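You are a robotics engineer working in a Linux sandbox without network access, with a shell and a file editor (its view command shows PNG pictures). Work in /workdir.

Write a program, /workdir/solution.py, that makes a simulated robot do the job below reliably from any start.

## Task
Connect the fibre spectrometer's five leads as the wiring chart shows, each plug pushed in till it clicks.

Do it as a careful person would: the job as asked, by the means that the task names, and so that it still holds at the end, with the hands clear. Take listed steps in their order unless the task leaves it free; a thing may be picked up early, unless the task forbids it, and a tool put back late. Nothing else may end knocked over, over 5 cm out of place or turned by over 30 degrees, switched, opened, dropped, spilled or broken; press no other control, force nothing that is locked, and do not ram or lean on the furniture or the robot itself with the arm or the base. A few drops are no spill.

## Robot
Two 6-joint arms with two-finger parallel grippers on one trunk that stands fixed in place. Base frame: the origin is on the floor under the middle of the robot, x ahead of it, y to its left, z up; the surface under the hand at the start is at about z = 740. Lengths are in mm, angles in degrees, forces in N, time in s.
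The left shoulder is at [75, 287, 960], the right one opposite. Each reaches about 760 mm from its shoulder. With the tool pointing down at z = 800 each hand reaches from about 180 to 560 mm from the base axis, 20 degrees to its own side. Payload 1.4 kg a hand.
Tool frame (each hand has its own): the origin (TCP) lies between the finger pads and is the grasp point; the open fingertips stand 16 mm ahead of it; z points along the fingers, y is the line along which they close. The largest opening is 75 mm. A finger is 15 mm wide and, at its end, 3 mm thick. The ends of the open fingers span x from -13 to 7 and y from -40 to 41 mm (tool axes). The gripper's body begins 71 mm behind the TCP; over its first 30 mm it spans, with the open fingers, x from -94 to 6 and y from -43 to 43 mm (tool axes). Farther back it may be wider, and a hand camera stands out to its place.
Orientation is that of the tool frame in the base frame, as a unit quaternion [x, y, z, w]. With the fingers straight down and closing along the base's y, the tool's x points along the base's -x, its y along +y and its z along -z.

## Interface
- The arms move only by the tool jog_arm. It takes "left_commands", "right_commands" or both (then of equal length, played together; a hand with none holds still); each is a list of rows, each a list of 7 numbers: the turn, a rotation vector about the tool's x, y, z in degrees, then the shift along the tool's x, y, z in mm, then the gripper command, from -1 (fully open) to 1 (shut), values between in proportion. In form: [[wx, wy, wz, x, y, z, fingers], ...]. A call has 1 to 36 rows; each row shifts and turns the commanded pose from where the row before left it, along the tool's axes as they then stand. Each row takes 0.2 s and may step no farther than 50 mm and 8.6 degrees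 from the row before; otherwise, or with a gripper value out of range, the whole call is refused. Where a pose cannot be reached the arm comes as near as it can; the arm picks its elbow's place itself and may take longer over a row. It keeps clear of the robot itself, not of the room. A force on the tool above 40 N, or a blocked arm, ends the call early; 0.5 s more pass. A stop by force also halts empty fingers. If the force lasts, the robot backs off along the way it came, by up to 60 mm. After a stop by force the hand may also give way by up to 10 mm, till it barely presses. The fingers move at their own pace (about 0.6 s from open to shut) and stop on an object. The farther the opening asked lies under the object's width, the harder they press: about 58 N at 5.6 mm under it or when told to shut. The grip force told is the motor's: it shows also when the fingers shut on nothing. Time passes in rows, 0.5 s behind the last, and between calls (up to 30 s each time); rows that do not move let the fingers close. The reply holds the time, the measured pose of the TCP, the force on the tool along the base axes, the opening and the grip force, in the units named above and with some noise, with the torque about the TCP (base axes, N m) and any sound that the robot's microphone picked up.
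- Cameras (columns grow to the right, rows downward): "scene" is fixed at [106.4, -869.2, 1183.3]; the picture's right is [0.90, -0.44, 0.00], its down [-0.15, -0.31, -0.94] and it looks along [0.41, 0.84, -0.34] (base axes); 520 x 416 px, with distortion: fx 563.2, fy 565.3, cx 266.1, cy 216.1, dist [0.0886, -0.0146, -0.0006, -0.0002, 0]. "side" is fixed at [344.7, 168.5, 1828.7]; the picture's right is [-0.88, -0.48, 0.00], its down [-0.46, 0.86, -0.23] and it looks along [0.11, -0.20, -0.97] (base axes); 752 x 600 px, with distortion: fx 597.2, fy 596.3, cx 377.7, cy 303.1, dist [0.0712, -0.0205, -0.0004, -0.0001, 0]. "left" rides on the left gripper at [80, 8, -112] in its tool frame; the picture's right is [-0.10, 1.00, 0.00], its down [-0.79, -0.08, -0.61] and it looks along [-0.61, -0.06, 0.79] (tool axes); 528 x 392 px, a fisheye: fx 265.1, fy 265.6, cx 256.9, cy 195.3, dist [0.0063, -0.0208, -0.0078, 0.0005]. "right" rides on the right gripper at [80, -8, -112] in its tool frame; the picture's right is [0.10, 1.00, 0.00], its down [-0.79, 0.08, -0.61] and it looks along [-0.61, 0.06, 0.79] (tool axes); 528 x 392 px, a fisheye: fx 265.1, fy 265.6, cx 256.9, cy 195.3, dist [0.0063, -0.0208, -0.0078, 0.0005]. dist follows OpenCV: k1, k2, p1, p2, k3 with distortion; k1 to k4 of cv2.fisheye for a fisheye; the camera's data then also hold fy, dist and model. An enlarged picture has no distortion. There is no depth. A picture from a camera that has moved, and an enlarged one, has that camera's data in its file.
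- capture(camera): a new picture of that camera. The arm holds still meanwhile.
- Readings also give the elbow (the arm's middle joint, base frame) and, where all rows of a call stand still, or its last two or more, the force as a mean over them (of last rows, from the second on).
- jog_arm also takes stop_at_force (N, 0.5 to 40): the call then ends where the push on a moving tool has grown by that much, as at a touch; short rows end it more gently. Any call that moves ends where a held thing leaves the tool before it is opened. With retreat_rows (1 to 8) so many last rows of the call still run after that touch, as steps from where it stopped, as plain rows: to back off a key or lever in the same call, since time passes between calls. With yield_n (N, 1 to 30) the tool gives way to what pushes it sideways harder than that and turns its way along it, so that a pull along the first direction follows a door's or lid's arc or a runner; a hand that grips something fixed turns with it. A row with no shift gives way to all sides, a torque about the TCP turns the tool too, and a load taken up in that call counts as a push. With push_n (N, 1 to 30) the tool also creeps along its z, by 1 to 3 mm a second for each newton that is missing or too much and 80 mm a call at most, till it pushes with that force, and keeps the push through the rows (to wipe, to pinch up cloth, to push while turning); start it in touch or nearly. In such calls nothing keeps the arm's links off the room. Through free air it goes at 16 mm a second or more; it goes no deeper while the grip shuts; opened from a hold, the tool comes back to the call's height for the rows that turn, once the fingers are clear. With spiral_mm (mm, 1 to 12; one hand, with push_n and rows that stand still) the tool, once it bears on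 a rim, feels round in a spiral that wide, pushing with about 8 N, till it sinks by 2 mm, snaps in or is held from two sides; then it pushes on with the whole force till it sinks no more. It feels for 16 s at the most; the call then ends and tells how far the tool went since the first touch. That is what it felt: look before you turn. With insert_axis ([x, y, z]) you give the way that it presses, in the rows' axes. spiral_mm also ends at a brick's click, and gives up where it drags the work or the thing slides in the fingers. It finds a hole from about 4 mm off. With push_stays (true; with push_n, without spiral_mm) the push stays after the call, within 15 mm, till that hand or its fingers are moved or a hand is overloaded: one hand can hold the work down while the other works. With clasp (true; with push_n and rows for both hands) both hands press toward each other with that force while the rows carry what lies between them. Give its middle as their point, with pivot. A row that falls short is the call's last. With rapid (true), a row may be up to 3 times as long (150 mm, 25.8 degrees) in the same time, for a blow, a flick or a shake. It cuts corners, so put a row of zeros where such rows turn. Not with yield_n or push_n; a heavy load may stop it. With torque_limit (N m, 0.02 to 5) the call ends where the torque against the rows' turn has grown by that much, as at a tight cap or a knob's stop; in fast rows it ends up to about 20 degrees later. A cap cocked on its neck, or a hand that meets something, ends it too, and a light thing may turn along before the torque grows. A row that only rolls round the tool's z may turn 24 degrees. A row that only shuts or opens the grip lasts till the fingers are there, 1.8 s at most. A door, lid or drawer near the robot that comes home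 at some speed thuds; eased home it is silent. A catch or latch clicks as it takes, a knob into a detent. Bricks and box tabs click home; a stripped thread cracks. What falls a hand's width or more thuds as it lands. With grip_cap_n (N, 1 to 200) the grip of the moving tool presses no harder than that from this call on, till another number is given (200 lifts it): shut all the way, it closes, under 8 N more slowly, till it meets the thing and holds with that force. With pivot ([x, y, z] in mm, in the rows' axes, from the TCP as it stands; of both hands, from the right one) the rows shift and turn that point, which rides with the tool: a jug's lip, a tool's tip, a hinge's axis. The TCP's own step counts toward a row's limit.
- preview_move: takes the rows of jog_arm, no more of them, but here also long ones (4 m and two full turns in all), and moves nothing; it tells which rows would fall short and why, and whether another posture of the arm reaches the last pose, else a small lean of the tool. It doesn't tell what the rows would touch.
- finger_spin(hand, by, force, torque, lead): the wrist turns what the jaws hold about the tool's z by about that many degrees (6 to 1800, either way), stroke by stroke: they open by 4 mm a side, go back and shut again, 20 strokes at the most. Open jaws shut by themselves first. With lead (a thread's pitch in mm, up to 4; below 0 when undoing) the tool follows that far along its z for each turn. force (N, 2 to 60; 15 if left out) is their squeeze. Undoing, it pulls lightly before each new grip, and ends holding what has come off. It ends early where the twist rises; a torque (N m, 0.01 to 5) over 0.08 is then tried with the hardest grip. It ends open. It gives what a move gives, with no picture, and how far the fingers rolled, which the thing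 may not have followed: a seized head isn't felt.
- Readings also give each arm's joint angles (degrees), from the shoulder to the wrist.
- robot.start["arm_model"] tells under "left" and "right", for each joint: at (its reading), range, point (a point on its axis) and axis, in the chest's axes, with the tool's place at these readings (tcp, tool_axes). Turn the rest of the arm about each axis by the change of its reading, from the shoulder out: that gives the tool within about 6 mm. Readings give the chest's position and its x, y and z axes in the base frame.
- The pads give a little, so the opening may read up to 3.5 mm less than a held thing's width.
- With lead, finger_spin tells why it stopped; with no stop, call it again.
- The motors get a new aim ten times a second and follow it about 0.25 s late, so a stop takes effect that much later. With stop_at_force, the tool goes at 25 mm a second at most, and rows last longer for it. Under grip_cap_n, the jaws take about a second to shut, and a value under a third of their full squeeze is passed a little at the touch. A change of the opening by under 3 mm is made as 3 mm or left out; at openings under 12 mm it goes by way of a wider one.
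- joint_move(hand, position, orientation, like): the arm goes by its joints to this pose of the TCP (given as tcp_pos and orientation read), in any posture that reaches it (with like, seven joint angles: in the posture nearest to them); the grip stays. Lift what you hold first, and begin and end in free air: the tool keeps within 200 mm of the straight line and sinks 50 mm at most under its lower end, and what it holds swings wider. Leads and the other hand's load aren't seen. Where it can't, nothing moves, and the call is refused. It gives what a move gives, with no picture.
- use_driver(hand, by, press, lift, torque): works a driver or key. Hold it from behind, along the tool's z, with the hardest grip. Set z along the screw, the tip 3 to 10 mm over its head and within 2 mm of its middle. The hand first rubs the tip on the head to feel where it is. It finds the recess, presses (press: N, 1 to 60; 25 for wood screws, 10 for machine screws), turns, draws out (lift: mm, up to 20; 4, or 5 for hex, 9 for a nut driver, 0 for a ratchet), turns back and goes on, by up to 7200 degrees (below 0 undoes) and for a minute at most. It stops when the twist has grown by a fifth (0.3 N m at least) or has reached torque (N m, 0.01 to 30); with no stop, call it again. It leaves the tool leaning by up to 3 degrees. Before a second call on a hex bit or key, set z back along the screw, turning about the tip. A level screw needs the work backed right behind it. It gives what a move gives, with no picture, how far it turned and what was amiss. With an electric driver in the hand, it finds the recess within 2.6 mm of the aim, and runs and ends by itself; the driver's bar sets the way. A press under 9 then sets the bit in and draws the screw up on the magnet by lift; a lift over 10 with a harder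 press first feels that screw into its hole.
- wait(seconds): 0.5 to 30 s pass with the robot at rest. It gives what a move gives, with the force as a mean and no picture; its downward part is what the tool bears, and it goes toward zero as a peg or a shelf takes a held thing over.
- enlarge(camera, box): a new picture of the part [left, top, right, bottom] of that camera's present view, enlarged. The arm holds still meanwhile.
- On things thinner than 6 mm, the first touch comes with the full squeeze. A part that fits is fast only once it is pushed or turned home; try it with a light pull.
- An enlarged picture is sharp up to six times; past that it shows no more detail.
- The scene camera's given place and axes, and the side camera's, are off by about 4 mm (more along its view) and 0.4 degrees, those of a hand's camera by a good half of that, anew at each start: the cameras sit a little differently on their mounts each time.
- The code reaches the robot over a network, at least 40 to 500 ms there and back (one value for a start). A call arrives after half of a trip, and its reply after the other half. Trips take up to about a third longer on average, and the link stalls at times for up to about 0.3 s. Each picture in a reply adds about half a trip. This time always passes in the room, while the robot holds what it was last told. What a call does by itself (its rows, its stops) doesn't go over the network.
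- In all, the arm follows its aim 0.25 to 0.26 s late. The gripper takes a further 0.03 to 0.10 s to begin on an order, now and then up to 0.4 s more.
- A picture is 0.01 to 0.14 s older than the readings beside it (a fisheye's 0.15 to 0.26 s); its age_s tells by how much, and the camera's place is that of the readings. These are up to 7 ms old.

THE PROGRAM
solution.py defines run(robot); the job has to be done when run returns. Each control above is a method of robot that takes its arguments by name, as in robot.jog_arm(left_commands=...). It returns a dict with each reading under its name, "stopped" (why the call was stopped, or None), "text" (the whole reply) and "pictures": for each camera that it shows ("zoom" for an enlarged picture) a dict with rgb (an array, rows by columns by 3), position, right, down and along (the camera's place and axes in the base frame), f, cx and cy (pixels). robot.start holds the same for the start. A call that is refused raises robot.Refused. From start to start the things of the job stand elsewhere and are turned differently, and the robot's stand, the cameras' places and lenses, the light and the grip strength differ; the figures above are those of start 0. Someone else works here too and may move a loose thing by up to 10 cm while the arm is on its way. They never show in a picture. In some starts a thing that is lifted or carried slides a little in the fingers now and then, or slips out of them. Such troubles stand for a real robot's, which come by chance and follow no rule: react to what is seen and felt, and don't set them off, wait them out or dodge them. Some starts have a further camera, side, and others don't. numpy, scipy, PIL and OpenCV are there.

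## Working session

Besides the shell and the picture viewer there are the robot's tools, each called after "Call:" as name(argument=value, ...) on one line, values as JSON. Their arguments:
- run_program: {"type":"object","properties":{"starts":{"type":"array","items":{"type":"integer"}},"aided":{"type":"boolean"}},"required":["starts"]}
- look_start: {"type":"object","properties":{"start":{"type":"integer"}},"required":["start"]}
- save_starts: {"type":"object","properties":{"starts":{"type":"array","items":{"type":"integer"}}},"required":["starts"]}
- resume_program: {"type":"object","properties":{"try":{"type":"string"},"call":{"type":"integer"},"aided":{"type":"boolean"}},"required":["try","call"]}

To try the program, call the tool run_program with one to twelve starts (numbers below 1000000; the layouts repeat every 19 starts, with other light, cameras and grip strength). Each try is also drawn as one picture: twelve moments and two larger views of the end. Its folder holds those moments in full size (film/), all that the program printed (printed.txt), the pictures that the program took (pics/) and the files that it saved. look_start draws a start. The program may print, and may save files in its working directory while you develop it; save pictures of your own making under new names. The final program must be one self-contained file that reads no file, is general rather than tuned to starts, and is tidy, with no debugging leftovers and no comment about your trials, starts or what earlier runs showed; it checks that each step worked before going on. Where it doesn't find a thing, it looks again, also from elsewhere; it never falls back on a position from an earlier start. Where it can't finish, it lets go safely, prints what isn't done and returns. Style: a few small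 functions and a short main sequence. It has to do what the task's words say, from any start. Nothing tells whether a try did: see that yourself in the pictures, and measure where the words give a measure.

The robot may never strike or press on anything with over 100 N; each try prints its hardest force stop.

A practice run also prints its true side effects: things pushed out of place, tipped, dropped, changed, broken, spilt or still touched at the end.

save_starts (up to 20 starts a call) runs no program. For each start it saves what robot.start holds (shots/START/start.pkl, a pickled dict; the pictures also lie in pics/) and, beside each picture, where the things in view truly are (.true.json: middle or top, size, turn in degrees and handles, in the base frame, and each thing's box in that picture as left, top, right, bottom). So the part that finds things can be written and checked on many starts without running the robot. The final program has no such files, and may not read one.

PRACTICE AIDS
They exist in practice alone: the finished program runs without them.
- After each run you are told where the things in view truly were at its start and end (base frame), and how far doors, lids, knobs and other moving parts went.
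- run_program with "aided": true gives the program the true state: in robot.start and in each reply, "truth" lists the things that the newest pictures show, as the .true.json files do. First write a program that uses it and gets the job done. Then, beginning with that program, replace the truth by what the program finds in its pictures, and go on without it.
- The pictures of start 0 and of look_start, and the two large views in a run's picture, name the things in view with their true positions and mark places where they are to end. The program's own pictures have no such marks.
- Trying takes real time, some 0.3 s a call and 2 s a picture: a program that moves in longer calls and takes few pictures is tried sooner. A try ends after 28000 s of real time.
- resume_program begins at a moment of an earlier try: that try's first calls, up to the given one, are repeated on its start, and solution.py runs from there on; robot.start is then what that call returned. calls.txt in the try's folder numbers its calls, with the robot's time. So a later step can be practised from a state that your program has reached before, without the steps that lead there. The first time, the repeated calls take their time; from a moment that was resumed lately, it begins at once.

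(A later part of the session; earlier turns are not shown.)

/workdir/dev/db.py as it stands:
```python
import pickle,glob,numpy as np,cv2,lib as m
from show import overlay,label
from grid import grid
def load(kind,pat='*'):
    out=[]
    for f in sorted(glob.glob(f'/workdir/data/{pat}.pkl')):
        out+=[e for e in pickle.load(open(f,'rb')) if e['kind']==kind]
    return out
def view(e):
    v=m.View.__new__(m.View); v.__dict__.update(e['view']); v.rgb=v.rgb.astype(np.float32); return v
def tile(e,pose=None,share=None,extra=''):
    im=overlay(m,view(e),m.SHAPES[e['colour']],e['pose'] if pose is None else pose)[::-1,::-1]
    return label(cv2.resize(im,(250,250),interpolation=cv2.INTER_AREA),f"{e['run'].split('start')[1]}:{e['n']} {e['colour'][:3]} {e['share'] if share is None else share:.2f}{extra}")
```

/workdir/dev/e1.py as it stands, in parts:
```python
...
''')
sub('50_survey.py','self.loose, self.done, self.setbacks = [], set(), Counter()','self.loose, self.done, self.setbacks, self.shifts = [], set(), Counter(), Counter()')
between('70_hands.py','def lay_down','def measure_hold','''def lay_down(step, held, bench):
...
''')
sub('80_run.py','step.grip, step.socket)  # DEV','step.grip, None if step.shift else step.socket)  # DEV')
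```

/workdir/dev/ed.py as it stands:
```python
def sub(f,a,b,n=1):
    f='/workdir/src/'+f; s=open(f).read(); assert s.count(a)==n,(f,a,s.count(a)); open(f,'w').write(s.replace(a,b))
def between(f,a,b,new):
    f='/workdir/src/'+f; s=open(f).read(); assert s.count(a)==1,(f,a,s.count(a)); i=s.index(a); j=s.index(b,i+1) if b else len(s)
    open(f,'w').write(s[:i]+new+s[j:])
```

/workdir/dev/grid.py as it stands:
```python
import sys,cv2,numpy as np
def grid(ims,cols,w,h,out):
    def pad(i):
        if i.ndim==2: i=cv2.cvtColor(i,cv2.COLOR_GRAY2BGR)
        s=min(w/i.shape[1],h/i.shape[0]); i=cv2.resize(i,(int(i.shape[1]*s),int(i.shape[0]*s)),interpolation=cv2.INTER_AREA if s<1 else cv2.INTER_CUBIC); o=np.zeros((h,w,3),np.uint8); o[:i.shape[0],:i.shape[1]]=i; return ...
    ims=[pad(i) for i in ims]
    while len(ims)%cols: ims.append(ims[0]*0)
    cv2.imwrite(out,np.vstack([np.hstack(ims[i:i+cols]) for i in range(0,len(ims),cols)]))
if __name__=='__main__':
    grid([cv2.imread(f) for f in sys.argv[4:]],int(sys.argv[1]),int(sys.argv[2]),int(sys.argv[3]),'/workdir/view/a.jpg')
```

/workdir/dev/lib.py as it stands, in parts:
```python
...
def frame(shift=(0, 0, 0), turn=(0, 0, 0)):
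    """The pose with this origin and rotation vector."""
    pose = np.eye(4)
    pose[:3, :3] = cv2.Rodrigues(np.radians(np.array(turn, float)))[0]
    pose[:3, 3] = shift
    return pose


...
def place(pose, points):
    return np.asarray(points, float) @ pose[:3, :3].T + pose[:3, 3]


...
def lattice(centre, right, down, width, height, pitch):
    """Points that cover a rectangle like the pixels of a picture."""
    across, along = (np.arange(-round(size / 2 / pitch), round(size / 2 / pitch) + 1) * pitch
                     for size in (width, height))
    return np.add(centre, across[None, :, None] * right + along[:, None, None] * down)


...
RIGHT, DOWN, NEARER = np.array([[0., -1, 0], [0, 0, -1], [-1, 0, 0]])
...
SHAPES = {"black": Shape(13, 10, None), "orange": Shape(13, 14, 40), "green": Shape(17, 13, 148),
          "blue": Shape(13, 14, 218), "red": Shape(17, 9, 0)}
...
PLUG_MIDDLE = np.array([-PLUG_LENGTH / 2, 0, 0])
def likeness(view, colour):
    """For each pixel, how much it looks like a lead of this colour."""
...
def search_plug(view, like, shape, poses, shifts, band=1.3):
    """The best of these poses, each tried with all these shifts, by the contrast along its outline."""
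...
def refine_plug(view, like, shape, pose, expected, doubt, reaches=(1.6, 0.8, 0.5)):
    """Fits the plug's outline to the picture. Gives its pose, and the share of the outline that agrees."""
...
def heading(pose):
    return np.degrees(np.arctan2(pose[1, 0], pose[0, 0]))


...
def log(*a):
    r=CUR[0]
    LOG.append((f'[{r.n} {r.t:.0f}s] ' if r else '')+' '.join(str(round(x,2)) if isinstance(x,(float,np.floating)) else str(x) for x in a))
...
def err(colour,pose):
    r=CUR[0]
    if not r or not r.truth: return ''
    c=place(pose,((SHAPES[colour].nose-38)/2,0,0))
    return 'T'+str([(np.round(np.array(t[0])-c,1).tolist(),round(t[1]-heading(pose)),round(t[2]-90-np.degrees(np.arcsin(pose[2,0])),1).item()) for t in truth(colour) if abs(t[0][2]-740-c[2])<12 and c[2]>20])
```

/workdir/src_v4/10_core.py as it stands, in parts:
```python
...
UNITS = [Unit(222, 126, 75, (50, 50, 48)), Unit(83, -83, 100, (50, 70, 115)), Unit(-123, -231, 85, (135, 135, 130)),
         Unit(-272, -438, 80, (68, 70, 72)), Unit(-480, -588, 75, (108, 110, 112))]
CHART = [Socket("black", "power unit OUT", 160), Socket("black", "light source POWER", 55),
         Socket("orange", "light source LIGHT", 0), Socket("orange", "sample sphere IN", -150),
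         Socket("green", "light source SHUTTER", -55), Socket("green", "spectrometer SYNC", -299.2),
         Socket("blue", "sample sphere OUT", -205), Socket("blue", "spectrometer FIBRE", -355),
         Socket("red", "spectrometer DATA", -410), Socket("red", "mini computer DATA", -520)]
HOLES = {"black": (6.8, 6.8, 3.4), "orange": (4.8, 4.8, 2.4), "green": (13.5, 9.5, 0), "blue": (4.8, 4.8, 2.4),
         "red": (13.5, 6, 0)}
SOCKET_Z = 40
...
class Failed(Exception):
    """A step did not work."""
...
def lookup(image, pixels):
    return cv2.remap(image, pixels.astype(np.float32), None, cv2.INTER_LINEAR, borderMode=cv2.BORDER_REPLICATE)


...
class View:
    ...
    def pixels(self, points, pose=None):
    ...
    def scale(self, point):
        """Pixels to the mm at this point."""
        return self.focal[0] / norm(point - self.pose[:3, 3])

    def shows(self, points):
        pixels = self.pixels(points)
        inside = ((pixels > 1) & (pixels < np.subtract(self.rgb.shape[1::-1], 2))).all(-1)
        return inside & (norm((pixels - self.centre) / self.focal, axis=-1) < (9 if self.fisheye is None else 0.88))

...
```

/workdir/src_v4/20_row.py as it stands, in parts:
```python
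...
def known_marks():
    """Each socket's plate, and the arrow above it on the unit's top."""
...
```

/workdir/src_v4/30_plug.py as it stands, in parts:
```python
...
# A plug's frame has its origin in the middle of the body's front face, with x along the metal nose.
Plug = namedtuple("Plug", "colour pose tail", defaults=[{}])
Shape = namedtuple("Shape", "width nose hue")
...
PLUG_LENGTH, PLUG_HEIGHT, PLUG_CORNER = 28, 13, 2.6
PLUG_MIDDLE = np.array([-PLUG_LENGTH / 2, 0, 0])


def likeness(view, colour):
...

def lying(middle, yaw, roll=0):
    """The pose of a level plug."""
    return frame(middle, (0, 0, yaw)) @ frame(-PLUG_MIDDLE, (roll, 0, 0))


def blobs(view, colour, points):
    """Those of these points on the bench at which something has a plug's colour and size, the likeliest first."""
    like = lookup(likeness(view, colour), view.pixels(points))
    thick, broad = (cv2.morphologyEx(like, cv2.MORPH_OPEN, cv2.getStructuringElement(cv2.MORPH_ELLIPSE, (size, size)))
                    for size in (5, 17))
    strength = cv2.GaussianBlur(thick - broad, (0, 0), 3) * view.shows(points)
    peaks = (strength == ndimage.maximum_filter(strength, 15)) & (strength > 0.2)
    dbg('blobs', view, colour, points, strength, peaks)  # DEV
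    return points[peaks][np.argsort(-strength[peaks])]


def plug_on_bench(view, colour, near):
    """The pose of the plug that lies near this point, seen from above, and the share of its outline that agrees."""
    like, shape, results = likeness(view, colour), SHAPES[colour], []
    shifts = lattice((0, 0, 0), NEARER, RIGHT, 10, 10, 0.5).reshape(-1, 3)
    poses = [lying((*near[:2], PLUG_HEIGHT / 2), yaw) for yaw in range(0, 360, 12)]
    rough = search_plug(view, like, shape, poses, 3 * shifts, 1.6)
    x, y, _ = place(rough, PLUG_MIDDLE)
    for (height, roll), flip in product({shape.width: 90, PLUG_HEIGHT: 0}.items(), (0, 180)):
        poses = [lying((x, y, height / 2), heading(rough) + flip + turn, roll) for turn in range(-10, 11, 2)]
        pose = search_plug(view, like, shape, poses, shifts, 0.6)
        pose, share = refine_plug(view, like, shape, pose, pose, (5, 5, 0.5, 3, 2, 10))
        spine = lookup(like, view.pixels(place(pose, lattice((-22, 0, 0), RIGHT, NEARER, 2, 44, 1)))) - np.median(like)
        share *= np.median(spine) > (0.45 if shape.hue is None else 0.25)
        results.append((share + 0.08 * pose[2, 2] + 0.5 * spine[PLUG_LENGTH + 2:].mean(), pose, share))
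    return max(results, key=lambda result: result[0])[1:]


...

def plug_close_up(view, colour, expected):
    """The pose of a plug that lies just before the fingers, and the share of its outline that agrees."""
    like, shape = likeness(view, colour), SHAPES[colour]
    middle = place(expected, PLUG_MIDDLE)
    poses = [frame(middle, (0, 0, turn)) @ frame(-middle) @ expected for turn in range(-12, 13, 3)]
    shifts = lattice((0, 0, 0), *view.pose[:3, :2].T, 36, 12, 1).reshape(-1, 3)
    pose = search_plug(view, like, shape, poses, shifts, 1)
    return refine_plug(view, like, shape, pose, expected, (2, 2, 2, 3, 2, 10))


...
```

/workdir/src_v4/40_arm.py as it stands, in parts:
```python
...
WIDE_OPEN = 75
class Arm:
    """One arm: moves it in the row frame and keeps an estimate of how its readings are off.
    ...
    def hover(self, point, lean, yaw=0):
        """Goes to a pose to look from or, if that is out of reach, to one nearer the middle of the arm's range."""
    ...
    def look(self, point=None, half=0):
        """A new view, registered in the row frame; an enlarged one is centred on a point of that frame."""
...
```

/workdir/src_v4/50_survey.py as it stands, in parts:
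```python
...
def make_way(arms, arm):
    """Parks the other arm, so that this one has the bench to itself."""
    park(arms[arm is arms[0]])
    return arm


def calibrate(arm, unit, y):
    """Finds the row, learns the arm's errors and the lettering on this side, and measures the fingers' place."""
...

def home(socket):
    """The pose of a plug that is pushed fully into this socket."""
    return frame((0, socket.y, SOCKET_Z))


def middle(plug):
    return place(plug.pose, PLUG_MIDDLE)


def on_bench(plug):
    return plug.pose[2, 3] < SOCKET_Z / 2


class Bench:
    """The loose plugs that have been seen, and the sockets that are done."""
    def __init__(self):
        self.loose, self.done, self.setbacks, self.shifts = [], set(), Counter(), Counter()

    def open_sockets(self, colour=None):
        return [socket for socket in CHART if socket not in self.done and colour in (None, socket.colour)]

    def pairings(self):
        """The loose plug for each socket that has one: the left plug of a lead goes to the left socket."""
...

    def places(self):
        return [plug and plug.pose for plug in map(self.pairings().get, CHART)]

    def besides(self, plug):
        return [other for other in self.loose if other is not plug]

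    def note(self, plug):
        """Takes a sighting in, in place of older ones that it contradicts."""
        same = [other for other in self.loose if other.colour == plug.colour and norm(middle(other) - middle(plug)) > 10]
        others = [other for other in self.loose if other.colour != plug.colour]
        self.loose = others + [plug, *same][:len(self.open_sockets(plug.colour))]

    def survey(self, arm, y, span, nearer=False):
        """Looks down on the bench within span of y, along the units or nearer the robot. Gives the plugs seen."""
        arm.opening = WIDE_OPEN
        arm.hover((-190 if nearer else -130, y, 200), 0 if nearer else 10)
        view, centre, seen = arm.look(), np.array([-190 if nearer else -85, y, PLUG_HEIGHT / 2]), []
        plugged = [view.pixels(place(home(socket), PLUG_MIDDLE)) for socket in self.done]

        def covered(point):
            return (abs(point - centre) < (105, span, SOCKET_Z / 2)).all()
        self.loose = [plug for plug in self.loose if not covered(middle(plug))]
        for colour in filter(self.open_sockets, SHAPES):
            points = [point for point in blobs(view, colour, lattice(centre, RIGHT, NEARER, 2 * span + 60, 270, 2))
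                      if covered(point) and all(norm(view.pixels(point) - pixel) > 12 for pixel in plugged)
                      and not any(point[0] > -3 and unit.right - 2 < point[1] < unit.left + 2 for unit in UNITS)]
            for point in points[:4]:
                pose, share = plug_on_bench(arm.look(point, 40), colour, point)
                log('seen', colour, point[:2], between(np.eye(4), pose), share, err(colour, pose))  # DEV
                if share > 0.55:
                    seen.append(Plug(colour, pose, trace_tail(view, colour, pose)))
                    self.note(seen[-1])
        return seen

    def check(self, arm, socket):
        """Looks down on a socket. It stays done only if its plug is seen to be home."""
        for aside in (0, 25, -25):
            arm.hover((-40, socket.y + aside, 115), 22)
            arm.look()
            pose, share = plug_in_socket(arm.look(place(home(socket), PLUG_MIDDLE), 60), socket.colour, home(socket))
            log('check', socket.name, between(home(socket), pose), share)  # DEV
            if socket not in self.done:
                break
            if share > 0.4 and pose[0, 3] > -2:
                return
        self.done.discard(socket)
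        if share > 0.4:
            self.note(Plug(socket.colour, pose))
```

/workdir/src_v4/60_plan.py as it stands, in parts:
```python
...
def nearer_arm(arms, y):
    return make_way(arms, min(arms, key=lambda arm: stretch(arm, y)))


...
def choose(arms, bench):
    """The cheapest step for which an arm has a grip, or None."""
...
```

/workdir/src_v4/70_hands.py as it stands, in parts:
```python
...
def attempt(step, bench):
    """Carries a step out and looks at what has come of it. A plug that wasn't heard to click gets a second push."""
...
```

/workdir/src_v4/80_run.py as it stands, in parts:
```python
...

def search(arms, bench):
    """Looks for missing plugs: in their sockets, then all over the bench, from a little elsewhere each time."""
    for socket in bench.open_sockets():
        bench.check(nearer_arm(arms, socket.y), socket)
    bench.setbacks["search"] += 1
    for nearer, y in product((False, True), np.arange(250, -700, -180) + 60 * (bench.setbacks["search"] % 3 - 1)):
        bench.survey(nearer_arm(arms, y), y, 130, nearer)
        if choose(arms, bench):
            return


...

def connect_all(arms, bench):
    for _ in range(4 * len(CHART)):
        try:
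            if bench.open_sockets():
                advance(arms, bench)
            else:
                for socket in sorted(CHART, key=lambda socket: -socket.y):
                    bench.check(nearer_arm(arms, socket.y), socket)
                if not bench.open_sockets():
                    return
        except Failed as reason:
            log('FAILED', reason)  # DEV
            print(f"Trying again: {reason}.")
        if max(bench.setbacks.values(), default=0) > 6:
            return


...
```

View /workdir/view/a.jpg

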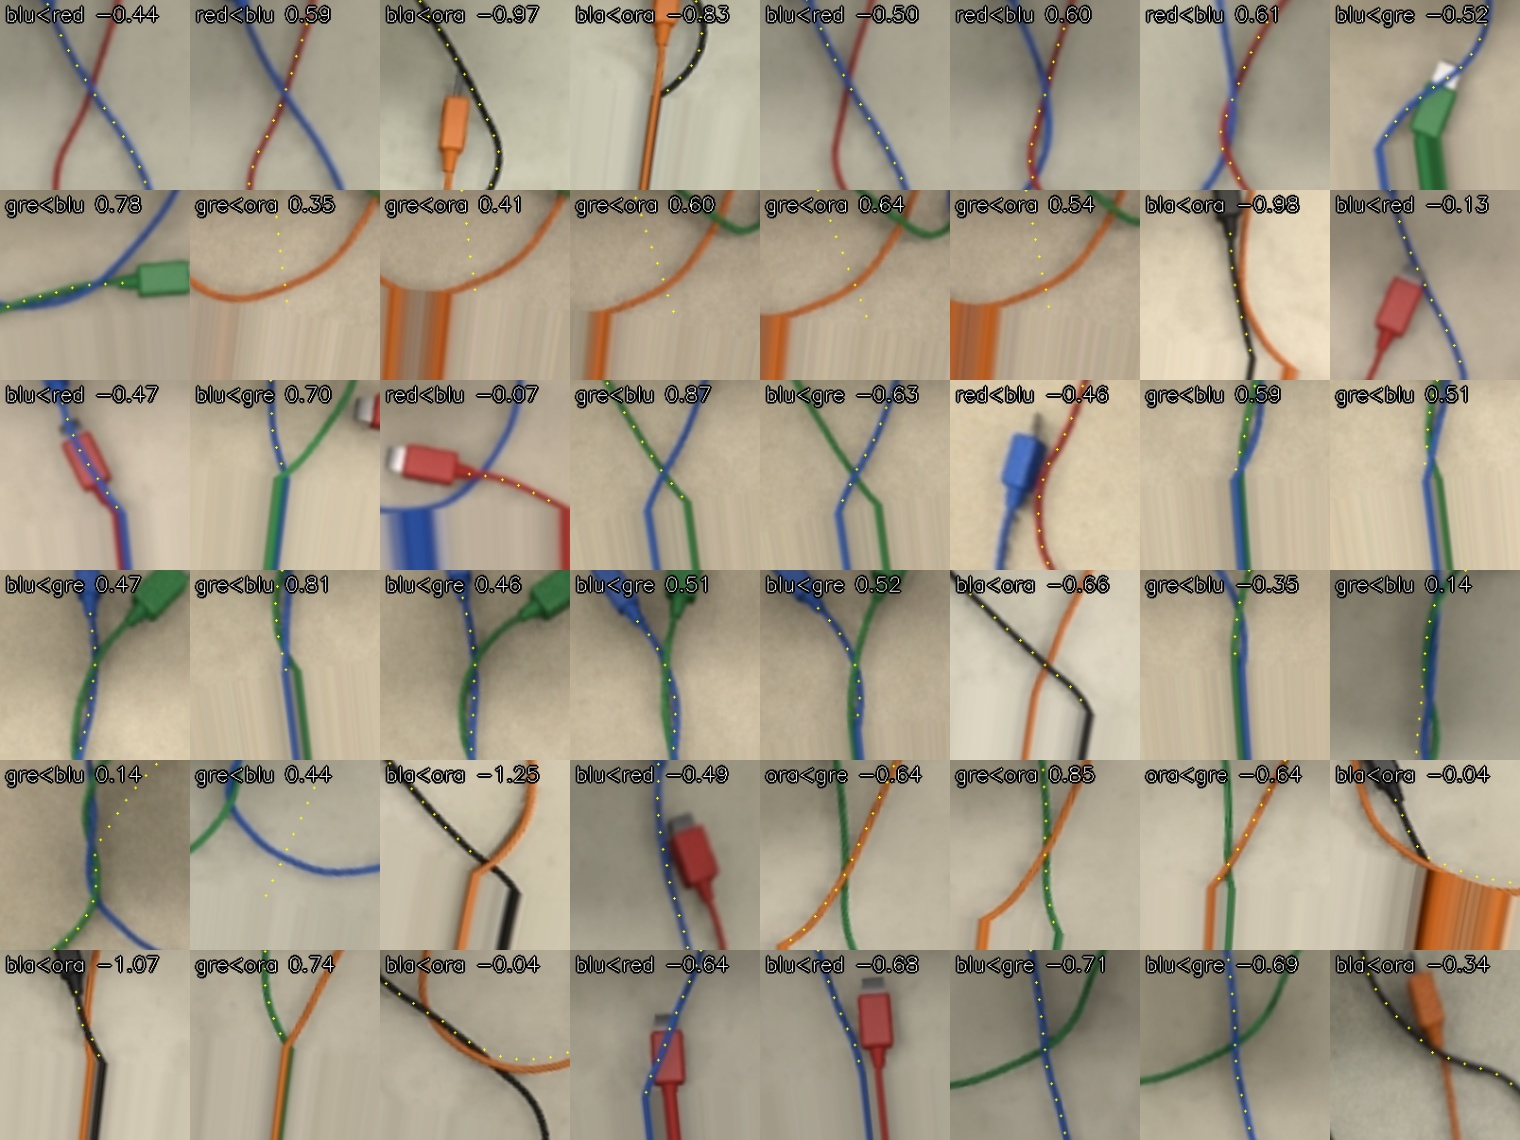

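```bash
cd /workdir/dev; cat > t_tilt.py <<'E'
from db import *
from lib import *
def propped(view,colour,pose):
    like, shape = likeness(view, colour), SHAPES[colour]; x,y,_=place(pose,PLUG_MIDDLE)
    shifts = lattice((0, 0, 0), NEARER, RIGHT, 12, 12, 0.6).reshape(-1, 3)
    poses=[frame((x,y,8+pitch/3),(0,0,heading(pose)+t))@frame(turn=(0,pitch,0))@frame(-PLUG_MIDDLE,(roll,0,0)) for t,pitch,roll in product(range(-15,16,5),(0,10,20,30),(-60,-30,0,30,60,90))]
    p=search_plug(view,like,shape,poses,shifts,.6)
    return refine_plug(view,like,shape,p,p,(5,5,1,12,6,10))
def ang(p): return '%.0f %.0f %.0f'%tuple(Rotation.from_matrix(p[:3,:3]).as_euler('ZYX',degrees=True))
E=[e for e in load('plug_on_bench') if 0<e['share']<.8 and (e['colour']!='black' or e['share']<.66) and not (e['run']=='023_start39' and e['n']>650)]
for e in E:
    p,s=propped(view(e),e['colour'],e['pose']); print(e['run'][-2:],e['n'],e['colour'],round(e['share'],2),ang(e['pose']),'->',round(s,2),ang(p),place(p,PLUG_MIDDLE).round())
C=[e for e in load('plug_close_up') if e['share']<.75 or (e['run'][-2:]=='41' and e['n']>800)]
C=[e for e in C if not (e['run']=='023_start39' and e['n']>660)]
grid([tile(e,extra=' '+ang(e['pose'])) for e in C[:18]],6,250,250,'/workdir/view/a.jpg')
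E
time python3 t_tilt.py
```

```text
39 95 green 0.74 -23 -5 2 -> 0.75 -23 -5 2 [-183. -303.    5.]
39 312 green 0.76 -22 0 -0 -> 0.76 -22 -0 0 [-147. -215.    6.]
39 609 green 0.5 -29 -8 99 -> 0.99 -25 0 -50 [-57. -90.  10.]
39 623 green 0.66 -26 -4 -4 -> 0.96 -25 -1 -52 [-55. -91.   8.]
39 627 green 0.72 -26 -2 11 -> 0.99 -25 -0 -51 [-56. -90.   9.]
39 645 green 0.72 -28 -8 12 -> 0.99 -27 0 -59 [-55. -90.   8.]
39 649 green 0.71 -31 -16 88 -> 0.99 -27 1 -59 [-55. -90.   8.]
40 40 black 0.63 9 -5 4 -> 0.67 7 8 21 [-124.  111.   12.]
40 101 red 0.75 -23 -1 -0 -> 0.74 -23 -1 0 [-157. -341.    5.]
40 121 red 0.59 -23 -0 0 -> 0.59 -23 1 -0 [-195. -429.    7.]
41 144 black 0.37 149 4 5 -> 0.54 151 7 -55 [  15. -438.    4.]
41 666 green 0.55 -65 1 74 -> 0.99 -47 24 -0 [ -37. -250.   15.]
41 756 green 0.54 -56 14 -1 -> 0.97 -47 24 1 [ -37. -250.   15.]
41 804 green 0.66 -50 15 -3 -> 0.99 -48 23 0 [ -36. -250.   14.]
41 809 green 0.64 -55 15 -1 -> 0.94 -48 24 0 [ -37. -250.   15.]
41 856 green 0.36 13 4 7 -> 1.0 13 18 33 [ -59. -266.   11.]
41 875 green 0.33 13 3 5 -> 1.0 14 18 33 [ -59. -266.   11.]
41 925 green 0.49 20 5 -9 -> 1.0 13 18 34 [ -60. -267.   12.]
41 973 green 0.66 30 -7 90 -> 0.96 14 18 32 [ -61. -267.   14.]
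41 978 green 0.62 15 13 17 -> 1.0 14 18 33 [ -60. -267.   11.]
41 996 green 0.35 15 4 8 -> 1.0 15 17 36 [ -61. -265.   11.]
41 1015 green 0.28 13 3 4 -> 1.0 15 17 36 [ -61. -265.   12.]
43 551 black 0.25 179 3 2 -> 0.29 178 11 3 [  10. -310.   11.]
43 700 black 0.32 -173 2 -1 -> 0.32 -174 24 91 [-35. -61.  12.]
43 707 black 0.37 -180 2 -0 -> 0.37 -179 5 90 [  13. -404.    8.]
43 708 black 0.45 180 -1 9 -> 0.47 178 -8 10 [  13. -347.    6.]
47 306 black 0.41 92 -3 -2 -> 0.45 95 -7 34 [   4. -320.    7.]
48 260 black 0.37 -179 0 -1 -> 0.38 179 9 88 [  13. -362.    8.]
48 499 black 0.41 44 -4 -12 -> 0.37 40 11 96 [-112.   91.    6.]
48 522 black 0.64 22 3 -2 -> 0.61 17 17 28 [-66. 129.  19.]
50 39 black 0.54 22 -0 14 -> 0.68 18 10 25 [-99. 103.  13.]
52 243 black 0.23 -170 0 -2 -> 0.33 178 3 -62 [ -29. -410.    6.]
52 611 black 0.11 160 -2 1 -> 0.3 169 18 93 [ 4. 44. 18.]
52 617 black 0.42 180 0 7 -> 0.4 -179 5 99 [  11. -347.   10.]
52 618 blue 0.72 9 8 0 -> 0.81 6 31 -2 [ -26. -289.   12.]
52 716 blue 0.57 -5 9 0 -> 0.54 -21 29 -6 [ -65. -202.   18.]
52 792 blue 0.75 -8 17 0 -> 0.79 -8 18 0 [ -62. -207.   10.]
52 814 blue 0.58 -5 8 -0 -> 0.55 -21 30 -6 [ -65. -202.   18.]
52 891 blue 0.67 -8 9 1 -> 0.84 -8 15 87 [ -60. -207.    5.]
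52 912 blue 0.59 -5 11 1 -> 0.55 -21 31 -5 [ -65. -202.   19.]
real	0m17.869s
user	0m17.058s
sys	0m0.884s
```

View /workdir/view/a.jpg

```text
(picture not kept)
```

```bash
cd /workdir/dev; python3 - <<'E'
from ed import *
f='30_plug.py'
sub(f,'''Plug = namedtuple("Plug", "colour pose tail", defaults=[{}])''',
'''# Its tail is the course of its cable, and it lies under the leads of some colours; all, where that isn't known.
Plug = namedtuple("Plug", "colour pose tail under", defaults=[(), frozenset(HOLES)])''')
sub(f,'''PLUG_MIDDLE = np.array([-PLUG_LENGTH / 2, 0, 0])
''','''PLUG_MIDDLE = np.array([-PLUG_LENGTH / 2, 0, 0])
TAIL_START, TAIL_STEP = 36, 3
''')
between(f,'def lying(','def blobs(','''def lying(middle, yaw, pitch=0, roll=0):
    """The pose of a plug whose body has this middle."""
    return frame(middle, (0, 0, yaw)) @ frame(turn=(0, pitch, 0)) @ frame(-PLUG_MIDDLE, (roll, 0, 0))


''')
sub(f,'''heading(rough) + flip + turn, roll)''','''heading(rough) + flip + turn, 0, roll)''')
between(f,'''    return max(results, key=lambda result: result[0])[1:]''','def plug_close_up(','''    _, pose, share = max(results, key=lambda result: result[0])
    if 0 < share < 0.8 and (propped := plug_propped_up(view, like, shape, pose))[1] > 0.87:
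        return propped
    return pose, share


def plug_propped_up(view, like, shape, level):
    """The same for a plug that its cable tilts or rolls, starting from the best level pose."""
    x, y, _ = place(level, PLUG_MIDDLE)
    poses = [lying((x, y, 8 + pitch / 3), heading(level) + turn, pitch, roll)
             for turn, pitch, roll in product(range(-15, 16, 5), range(0, 31, 10), (0, -30, 30, -60, 60, 90))]
    pose = search_plug(view, like, shape, poses, lattice((0, 0, 0), NEARER, RIGHT, 12, 12, 0.6).reshape(-1, 3), 0.6)
    return refine_plug(view, like, shape, pose, pose, (5, 5, 1, 12, 6, 10))


def trace_tail(view, colour, pose):
    """Points along a lying plug's cable, from its boot on and as far as the view shows it."""
    def points(course):
        return np.stack([course.real, course.imag, np.full(course.shape, 3)], -1)
    courses = (place(pose, np.outer((TAIL_START - TAIL_STEP, TAIL_START), NEARER)) @ (1, 1j, 0))[None]
    ridge = cv2.GaussianBlur(likeness(view, colour), (0, 0), view.scale(pose[:3, 3]))
    turns, scores = np.radians(np.arange(-15, 16, 3)), np.zeros(1)
    for _ in range(55):
        ends = courses[:, -1:] + np.diff(courses[:, -2:]) * np.exp(1j * turns)
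        totals = scores[:, None] + lookup(ridge, view.pixels(points(ends))) - 4 * turns ** 2
        best = np.argsort(-totals, axis=None)[:600]
        courses, scores = np.c_[courses[best // len(turns)], ends.flat[best]], totals.flat[best]
    tail = points(courses[0, 1:])
    return tail[np.logical_and.accumulate(view.shows(tail))]


def colours_on(view, points):
    """The colours of the leads that lie uppermost at these points."""
    likes = np.array([lookup(cv2.morphologyEx(likeness(view, colour), cv2.MORPH_TOPHAT, np.ones((21, 21))),
                             view.pixels(points[None]))[0] * (0.5 if shape.hue is None else 1)
                      for colour, shape in SHAPES.items()])
    return frozenset(list(SHAPES)[i] for i in likes.argmax(0)[likes.max(0) > 0.3])


''')
f='50_survey.py'
between(f,'''    def places(self):''','''    def besides(''','''    def missing(self):
        return [socket for socket in self.open_sockets() if socket not in self.pairings()]

    def charted(self):
        """The loose plugs in the order of the chart, with None where a socket has none."""
        return list(map(self.pairings().get, CHART))

''')
between(f,'''    def survey(''','''    def check(''','''    def survey(self, arm, y, lean=0):
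        """Looks down between the fingers on a strip of the bench. Gives the plugs in it."""
        arm.opening = WIDE_OPEN
        arm.hover((-190 + 6 * lean, y, 200), lean)
        view, grid = arm.look(), lattice((-130, y, PLUG_HEIGHT / 2), RIGHT, NEARER, STRIP + 100, 360, 2)
        plugged = [view.pixels(place(home(socket), PLUG_MIDDLE)) for socket in self.done]

        def covered(point):
            return (abs(point[1] - y) < STRIP / 2 + 10 and point[0] < 25 and point[2] < SOCKET_Z - 10
                    and view.shows(point + 15 * NEARER)
                    and all(norm(view.pixels(point) - pixel) > 12 for pixel in plugged)
                    and not any(point[0] > -3 and unit.right - 2 < point[1] < unit.left + 2 for unit in UNITS))
        for colour in filter(self.open_sockets, SHAPES):
            points = blobs(view, colour, grid)
            self.loose = [plug for plug in self.loose if plug.colour != colour or not covered(middle(plug))
                          or (norm(points - middle(plug), axis=1) < 10).any()]
            for point in islice(filter(covered, points), 4):
                pose, share = plug_on_bench(arm.look(point, 36), colour, point)
                log('seen', colour, point[:2], between(np.eye(4), pose), share, err(colour, pose))  # DEV
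                if share > 0.53:
                    tail = trace_tail(view, colour, pose)
                    self.note(Plug(colour, pose, tail, colours_on(view, np.r_[[point], tail])))
                    if self.loose[-1].under - {colour} or self.loose[-2:][0].under - {self.loose[-2:][0].colour}: log('under', colour, *colours_on(view, np.r_[[point], tail]) - {colour})  # DEV
        return [plug for plug in self.loose if abs(middle(plug)[1] - y) < STRIP / 2]

''')
sub(f,'''def home(socket):''','''STRIP = 150  # the width of bench that shows between the open fingers


def home(socket):''')
f='80_run.py'
between(f,'def search(','def connect_all(','''def search(arms, bench, socket):
    """Looks for a socket's plug: strip by strip, from a little elsewhere each time, and in the socket itself."""
    bench.searches += 1
    for y in sorted(np.arange(250, -700, -STRIP) + 50 * (bench.searches % 3 - 1), key=lambda y: abs(y - socket.y)):
        bench.survey(nearer_arm(arms, y), y, lean=bench.searches % 2 * 10)
        if all(other.colour != socket.colour for other in bench.missing()):
            return
    for other in bench.open_sockets(socket.colour):
        bench.check(nearer_arm(arms, other.y), other)


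def advance(arms, bench):
    """Chooses a step, looks afresh at its plug, and carries it out."""
    seen, sought = [], set()
    for _ in range(5):
        for socket in bench.missing():
            if socket.colour not in sought:
                sought.add(socket.colour)
                search(arms, bench, socket)
        step = choose(arms, bench)
        if step is None:
            bench.setbacks["search"] += 1
            bench.loose = []
            raise Failed("no plug was found that could be taken")
        make_way(arms, step.arm)
        if not on_bench(step.plug) or any(plug is step.plug for plug in seen):
            break
        seen += bench.survey(step.arm, middle(step.plug)[1])
    log('STEP', step.arm.side, step.plug.colour, middle(step.plug), heading(step.plug.pose), step.grip, None if step.shift else step.socket)  # DEV
    attempt(step, bench)


def get_bearings(arms, bench):
    left, right = arms
    calibrate(make_way(arms, left), UNITS[1], 180)
    for y in range(250, -100, -STRIP):
        bench.survey(left, y)
    calibrate(make_way(arms, right), UNITS[3], place(inv(left.base), (0, -355, 0))[1])
    for y in range(-650, -100, STRIP):
        bench.survey(right, y)


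''')
sub('50_survey.py','''        self.loose, self.done, self.setbacks, self.shifts = [], set(), Counter(), Counter()
''','''        self.loose, self.done = [], set()
        self.setbacks, self.shifts, self.searches = Counter(), Counter(), 0
''')
E
cat > x_bear.py <<'E'

def run(robot):
    import pickle
    marks, bench = known_marks(), Bench()
    arms = [Arm(robot, side, marks) for side in ("left", "right")]
    get_bearings(arms, bench)
    print(len(bench.loose),[(p.colour,*p.under-{p.colour}) for p in bench.loose if p.under-{p.colour}])
    pickle.dump([tuple(p) for p in bench.loose],open('loose.pkl','wb'))
E
python3 build.py x_bear.py; python3 lint.py
```

```text
unused ['charted']
```

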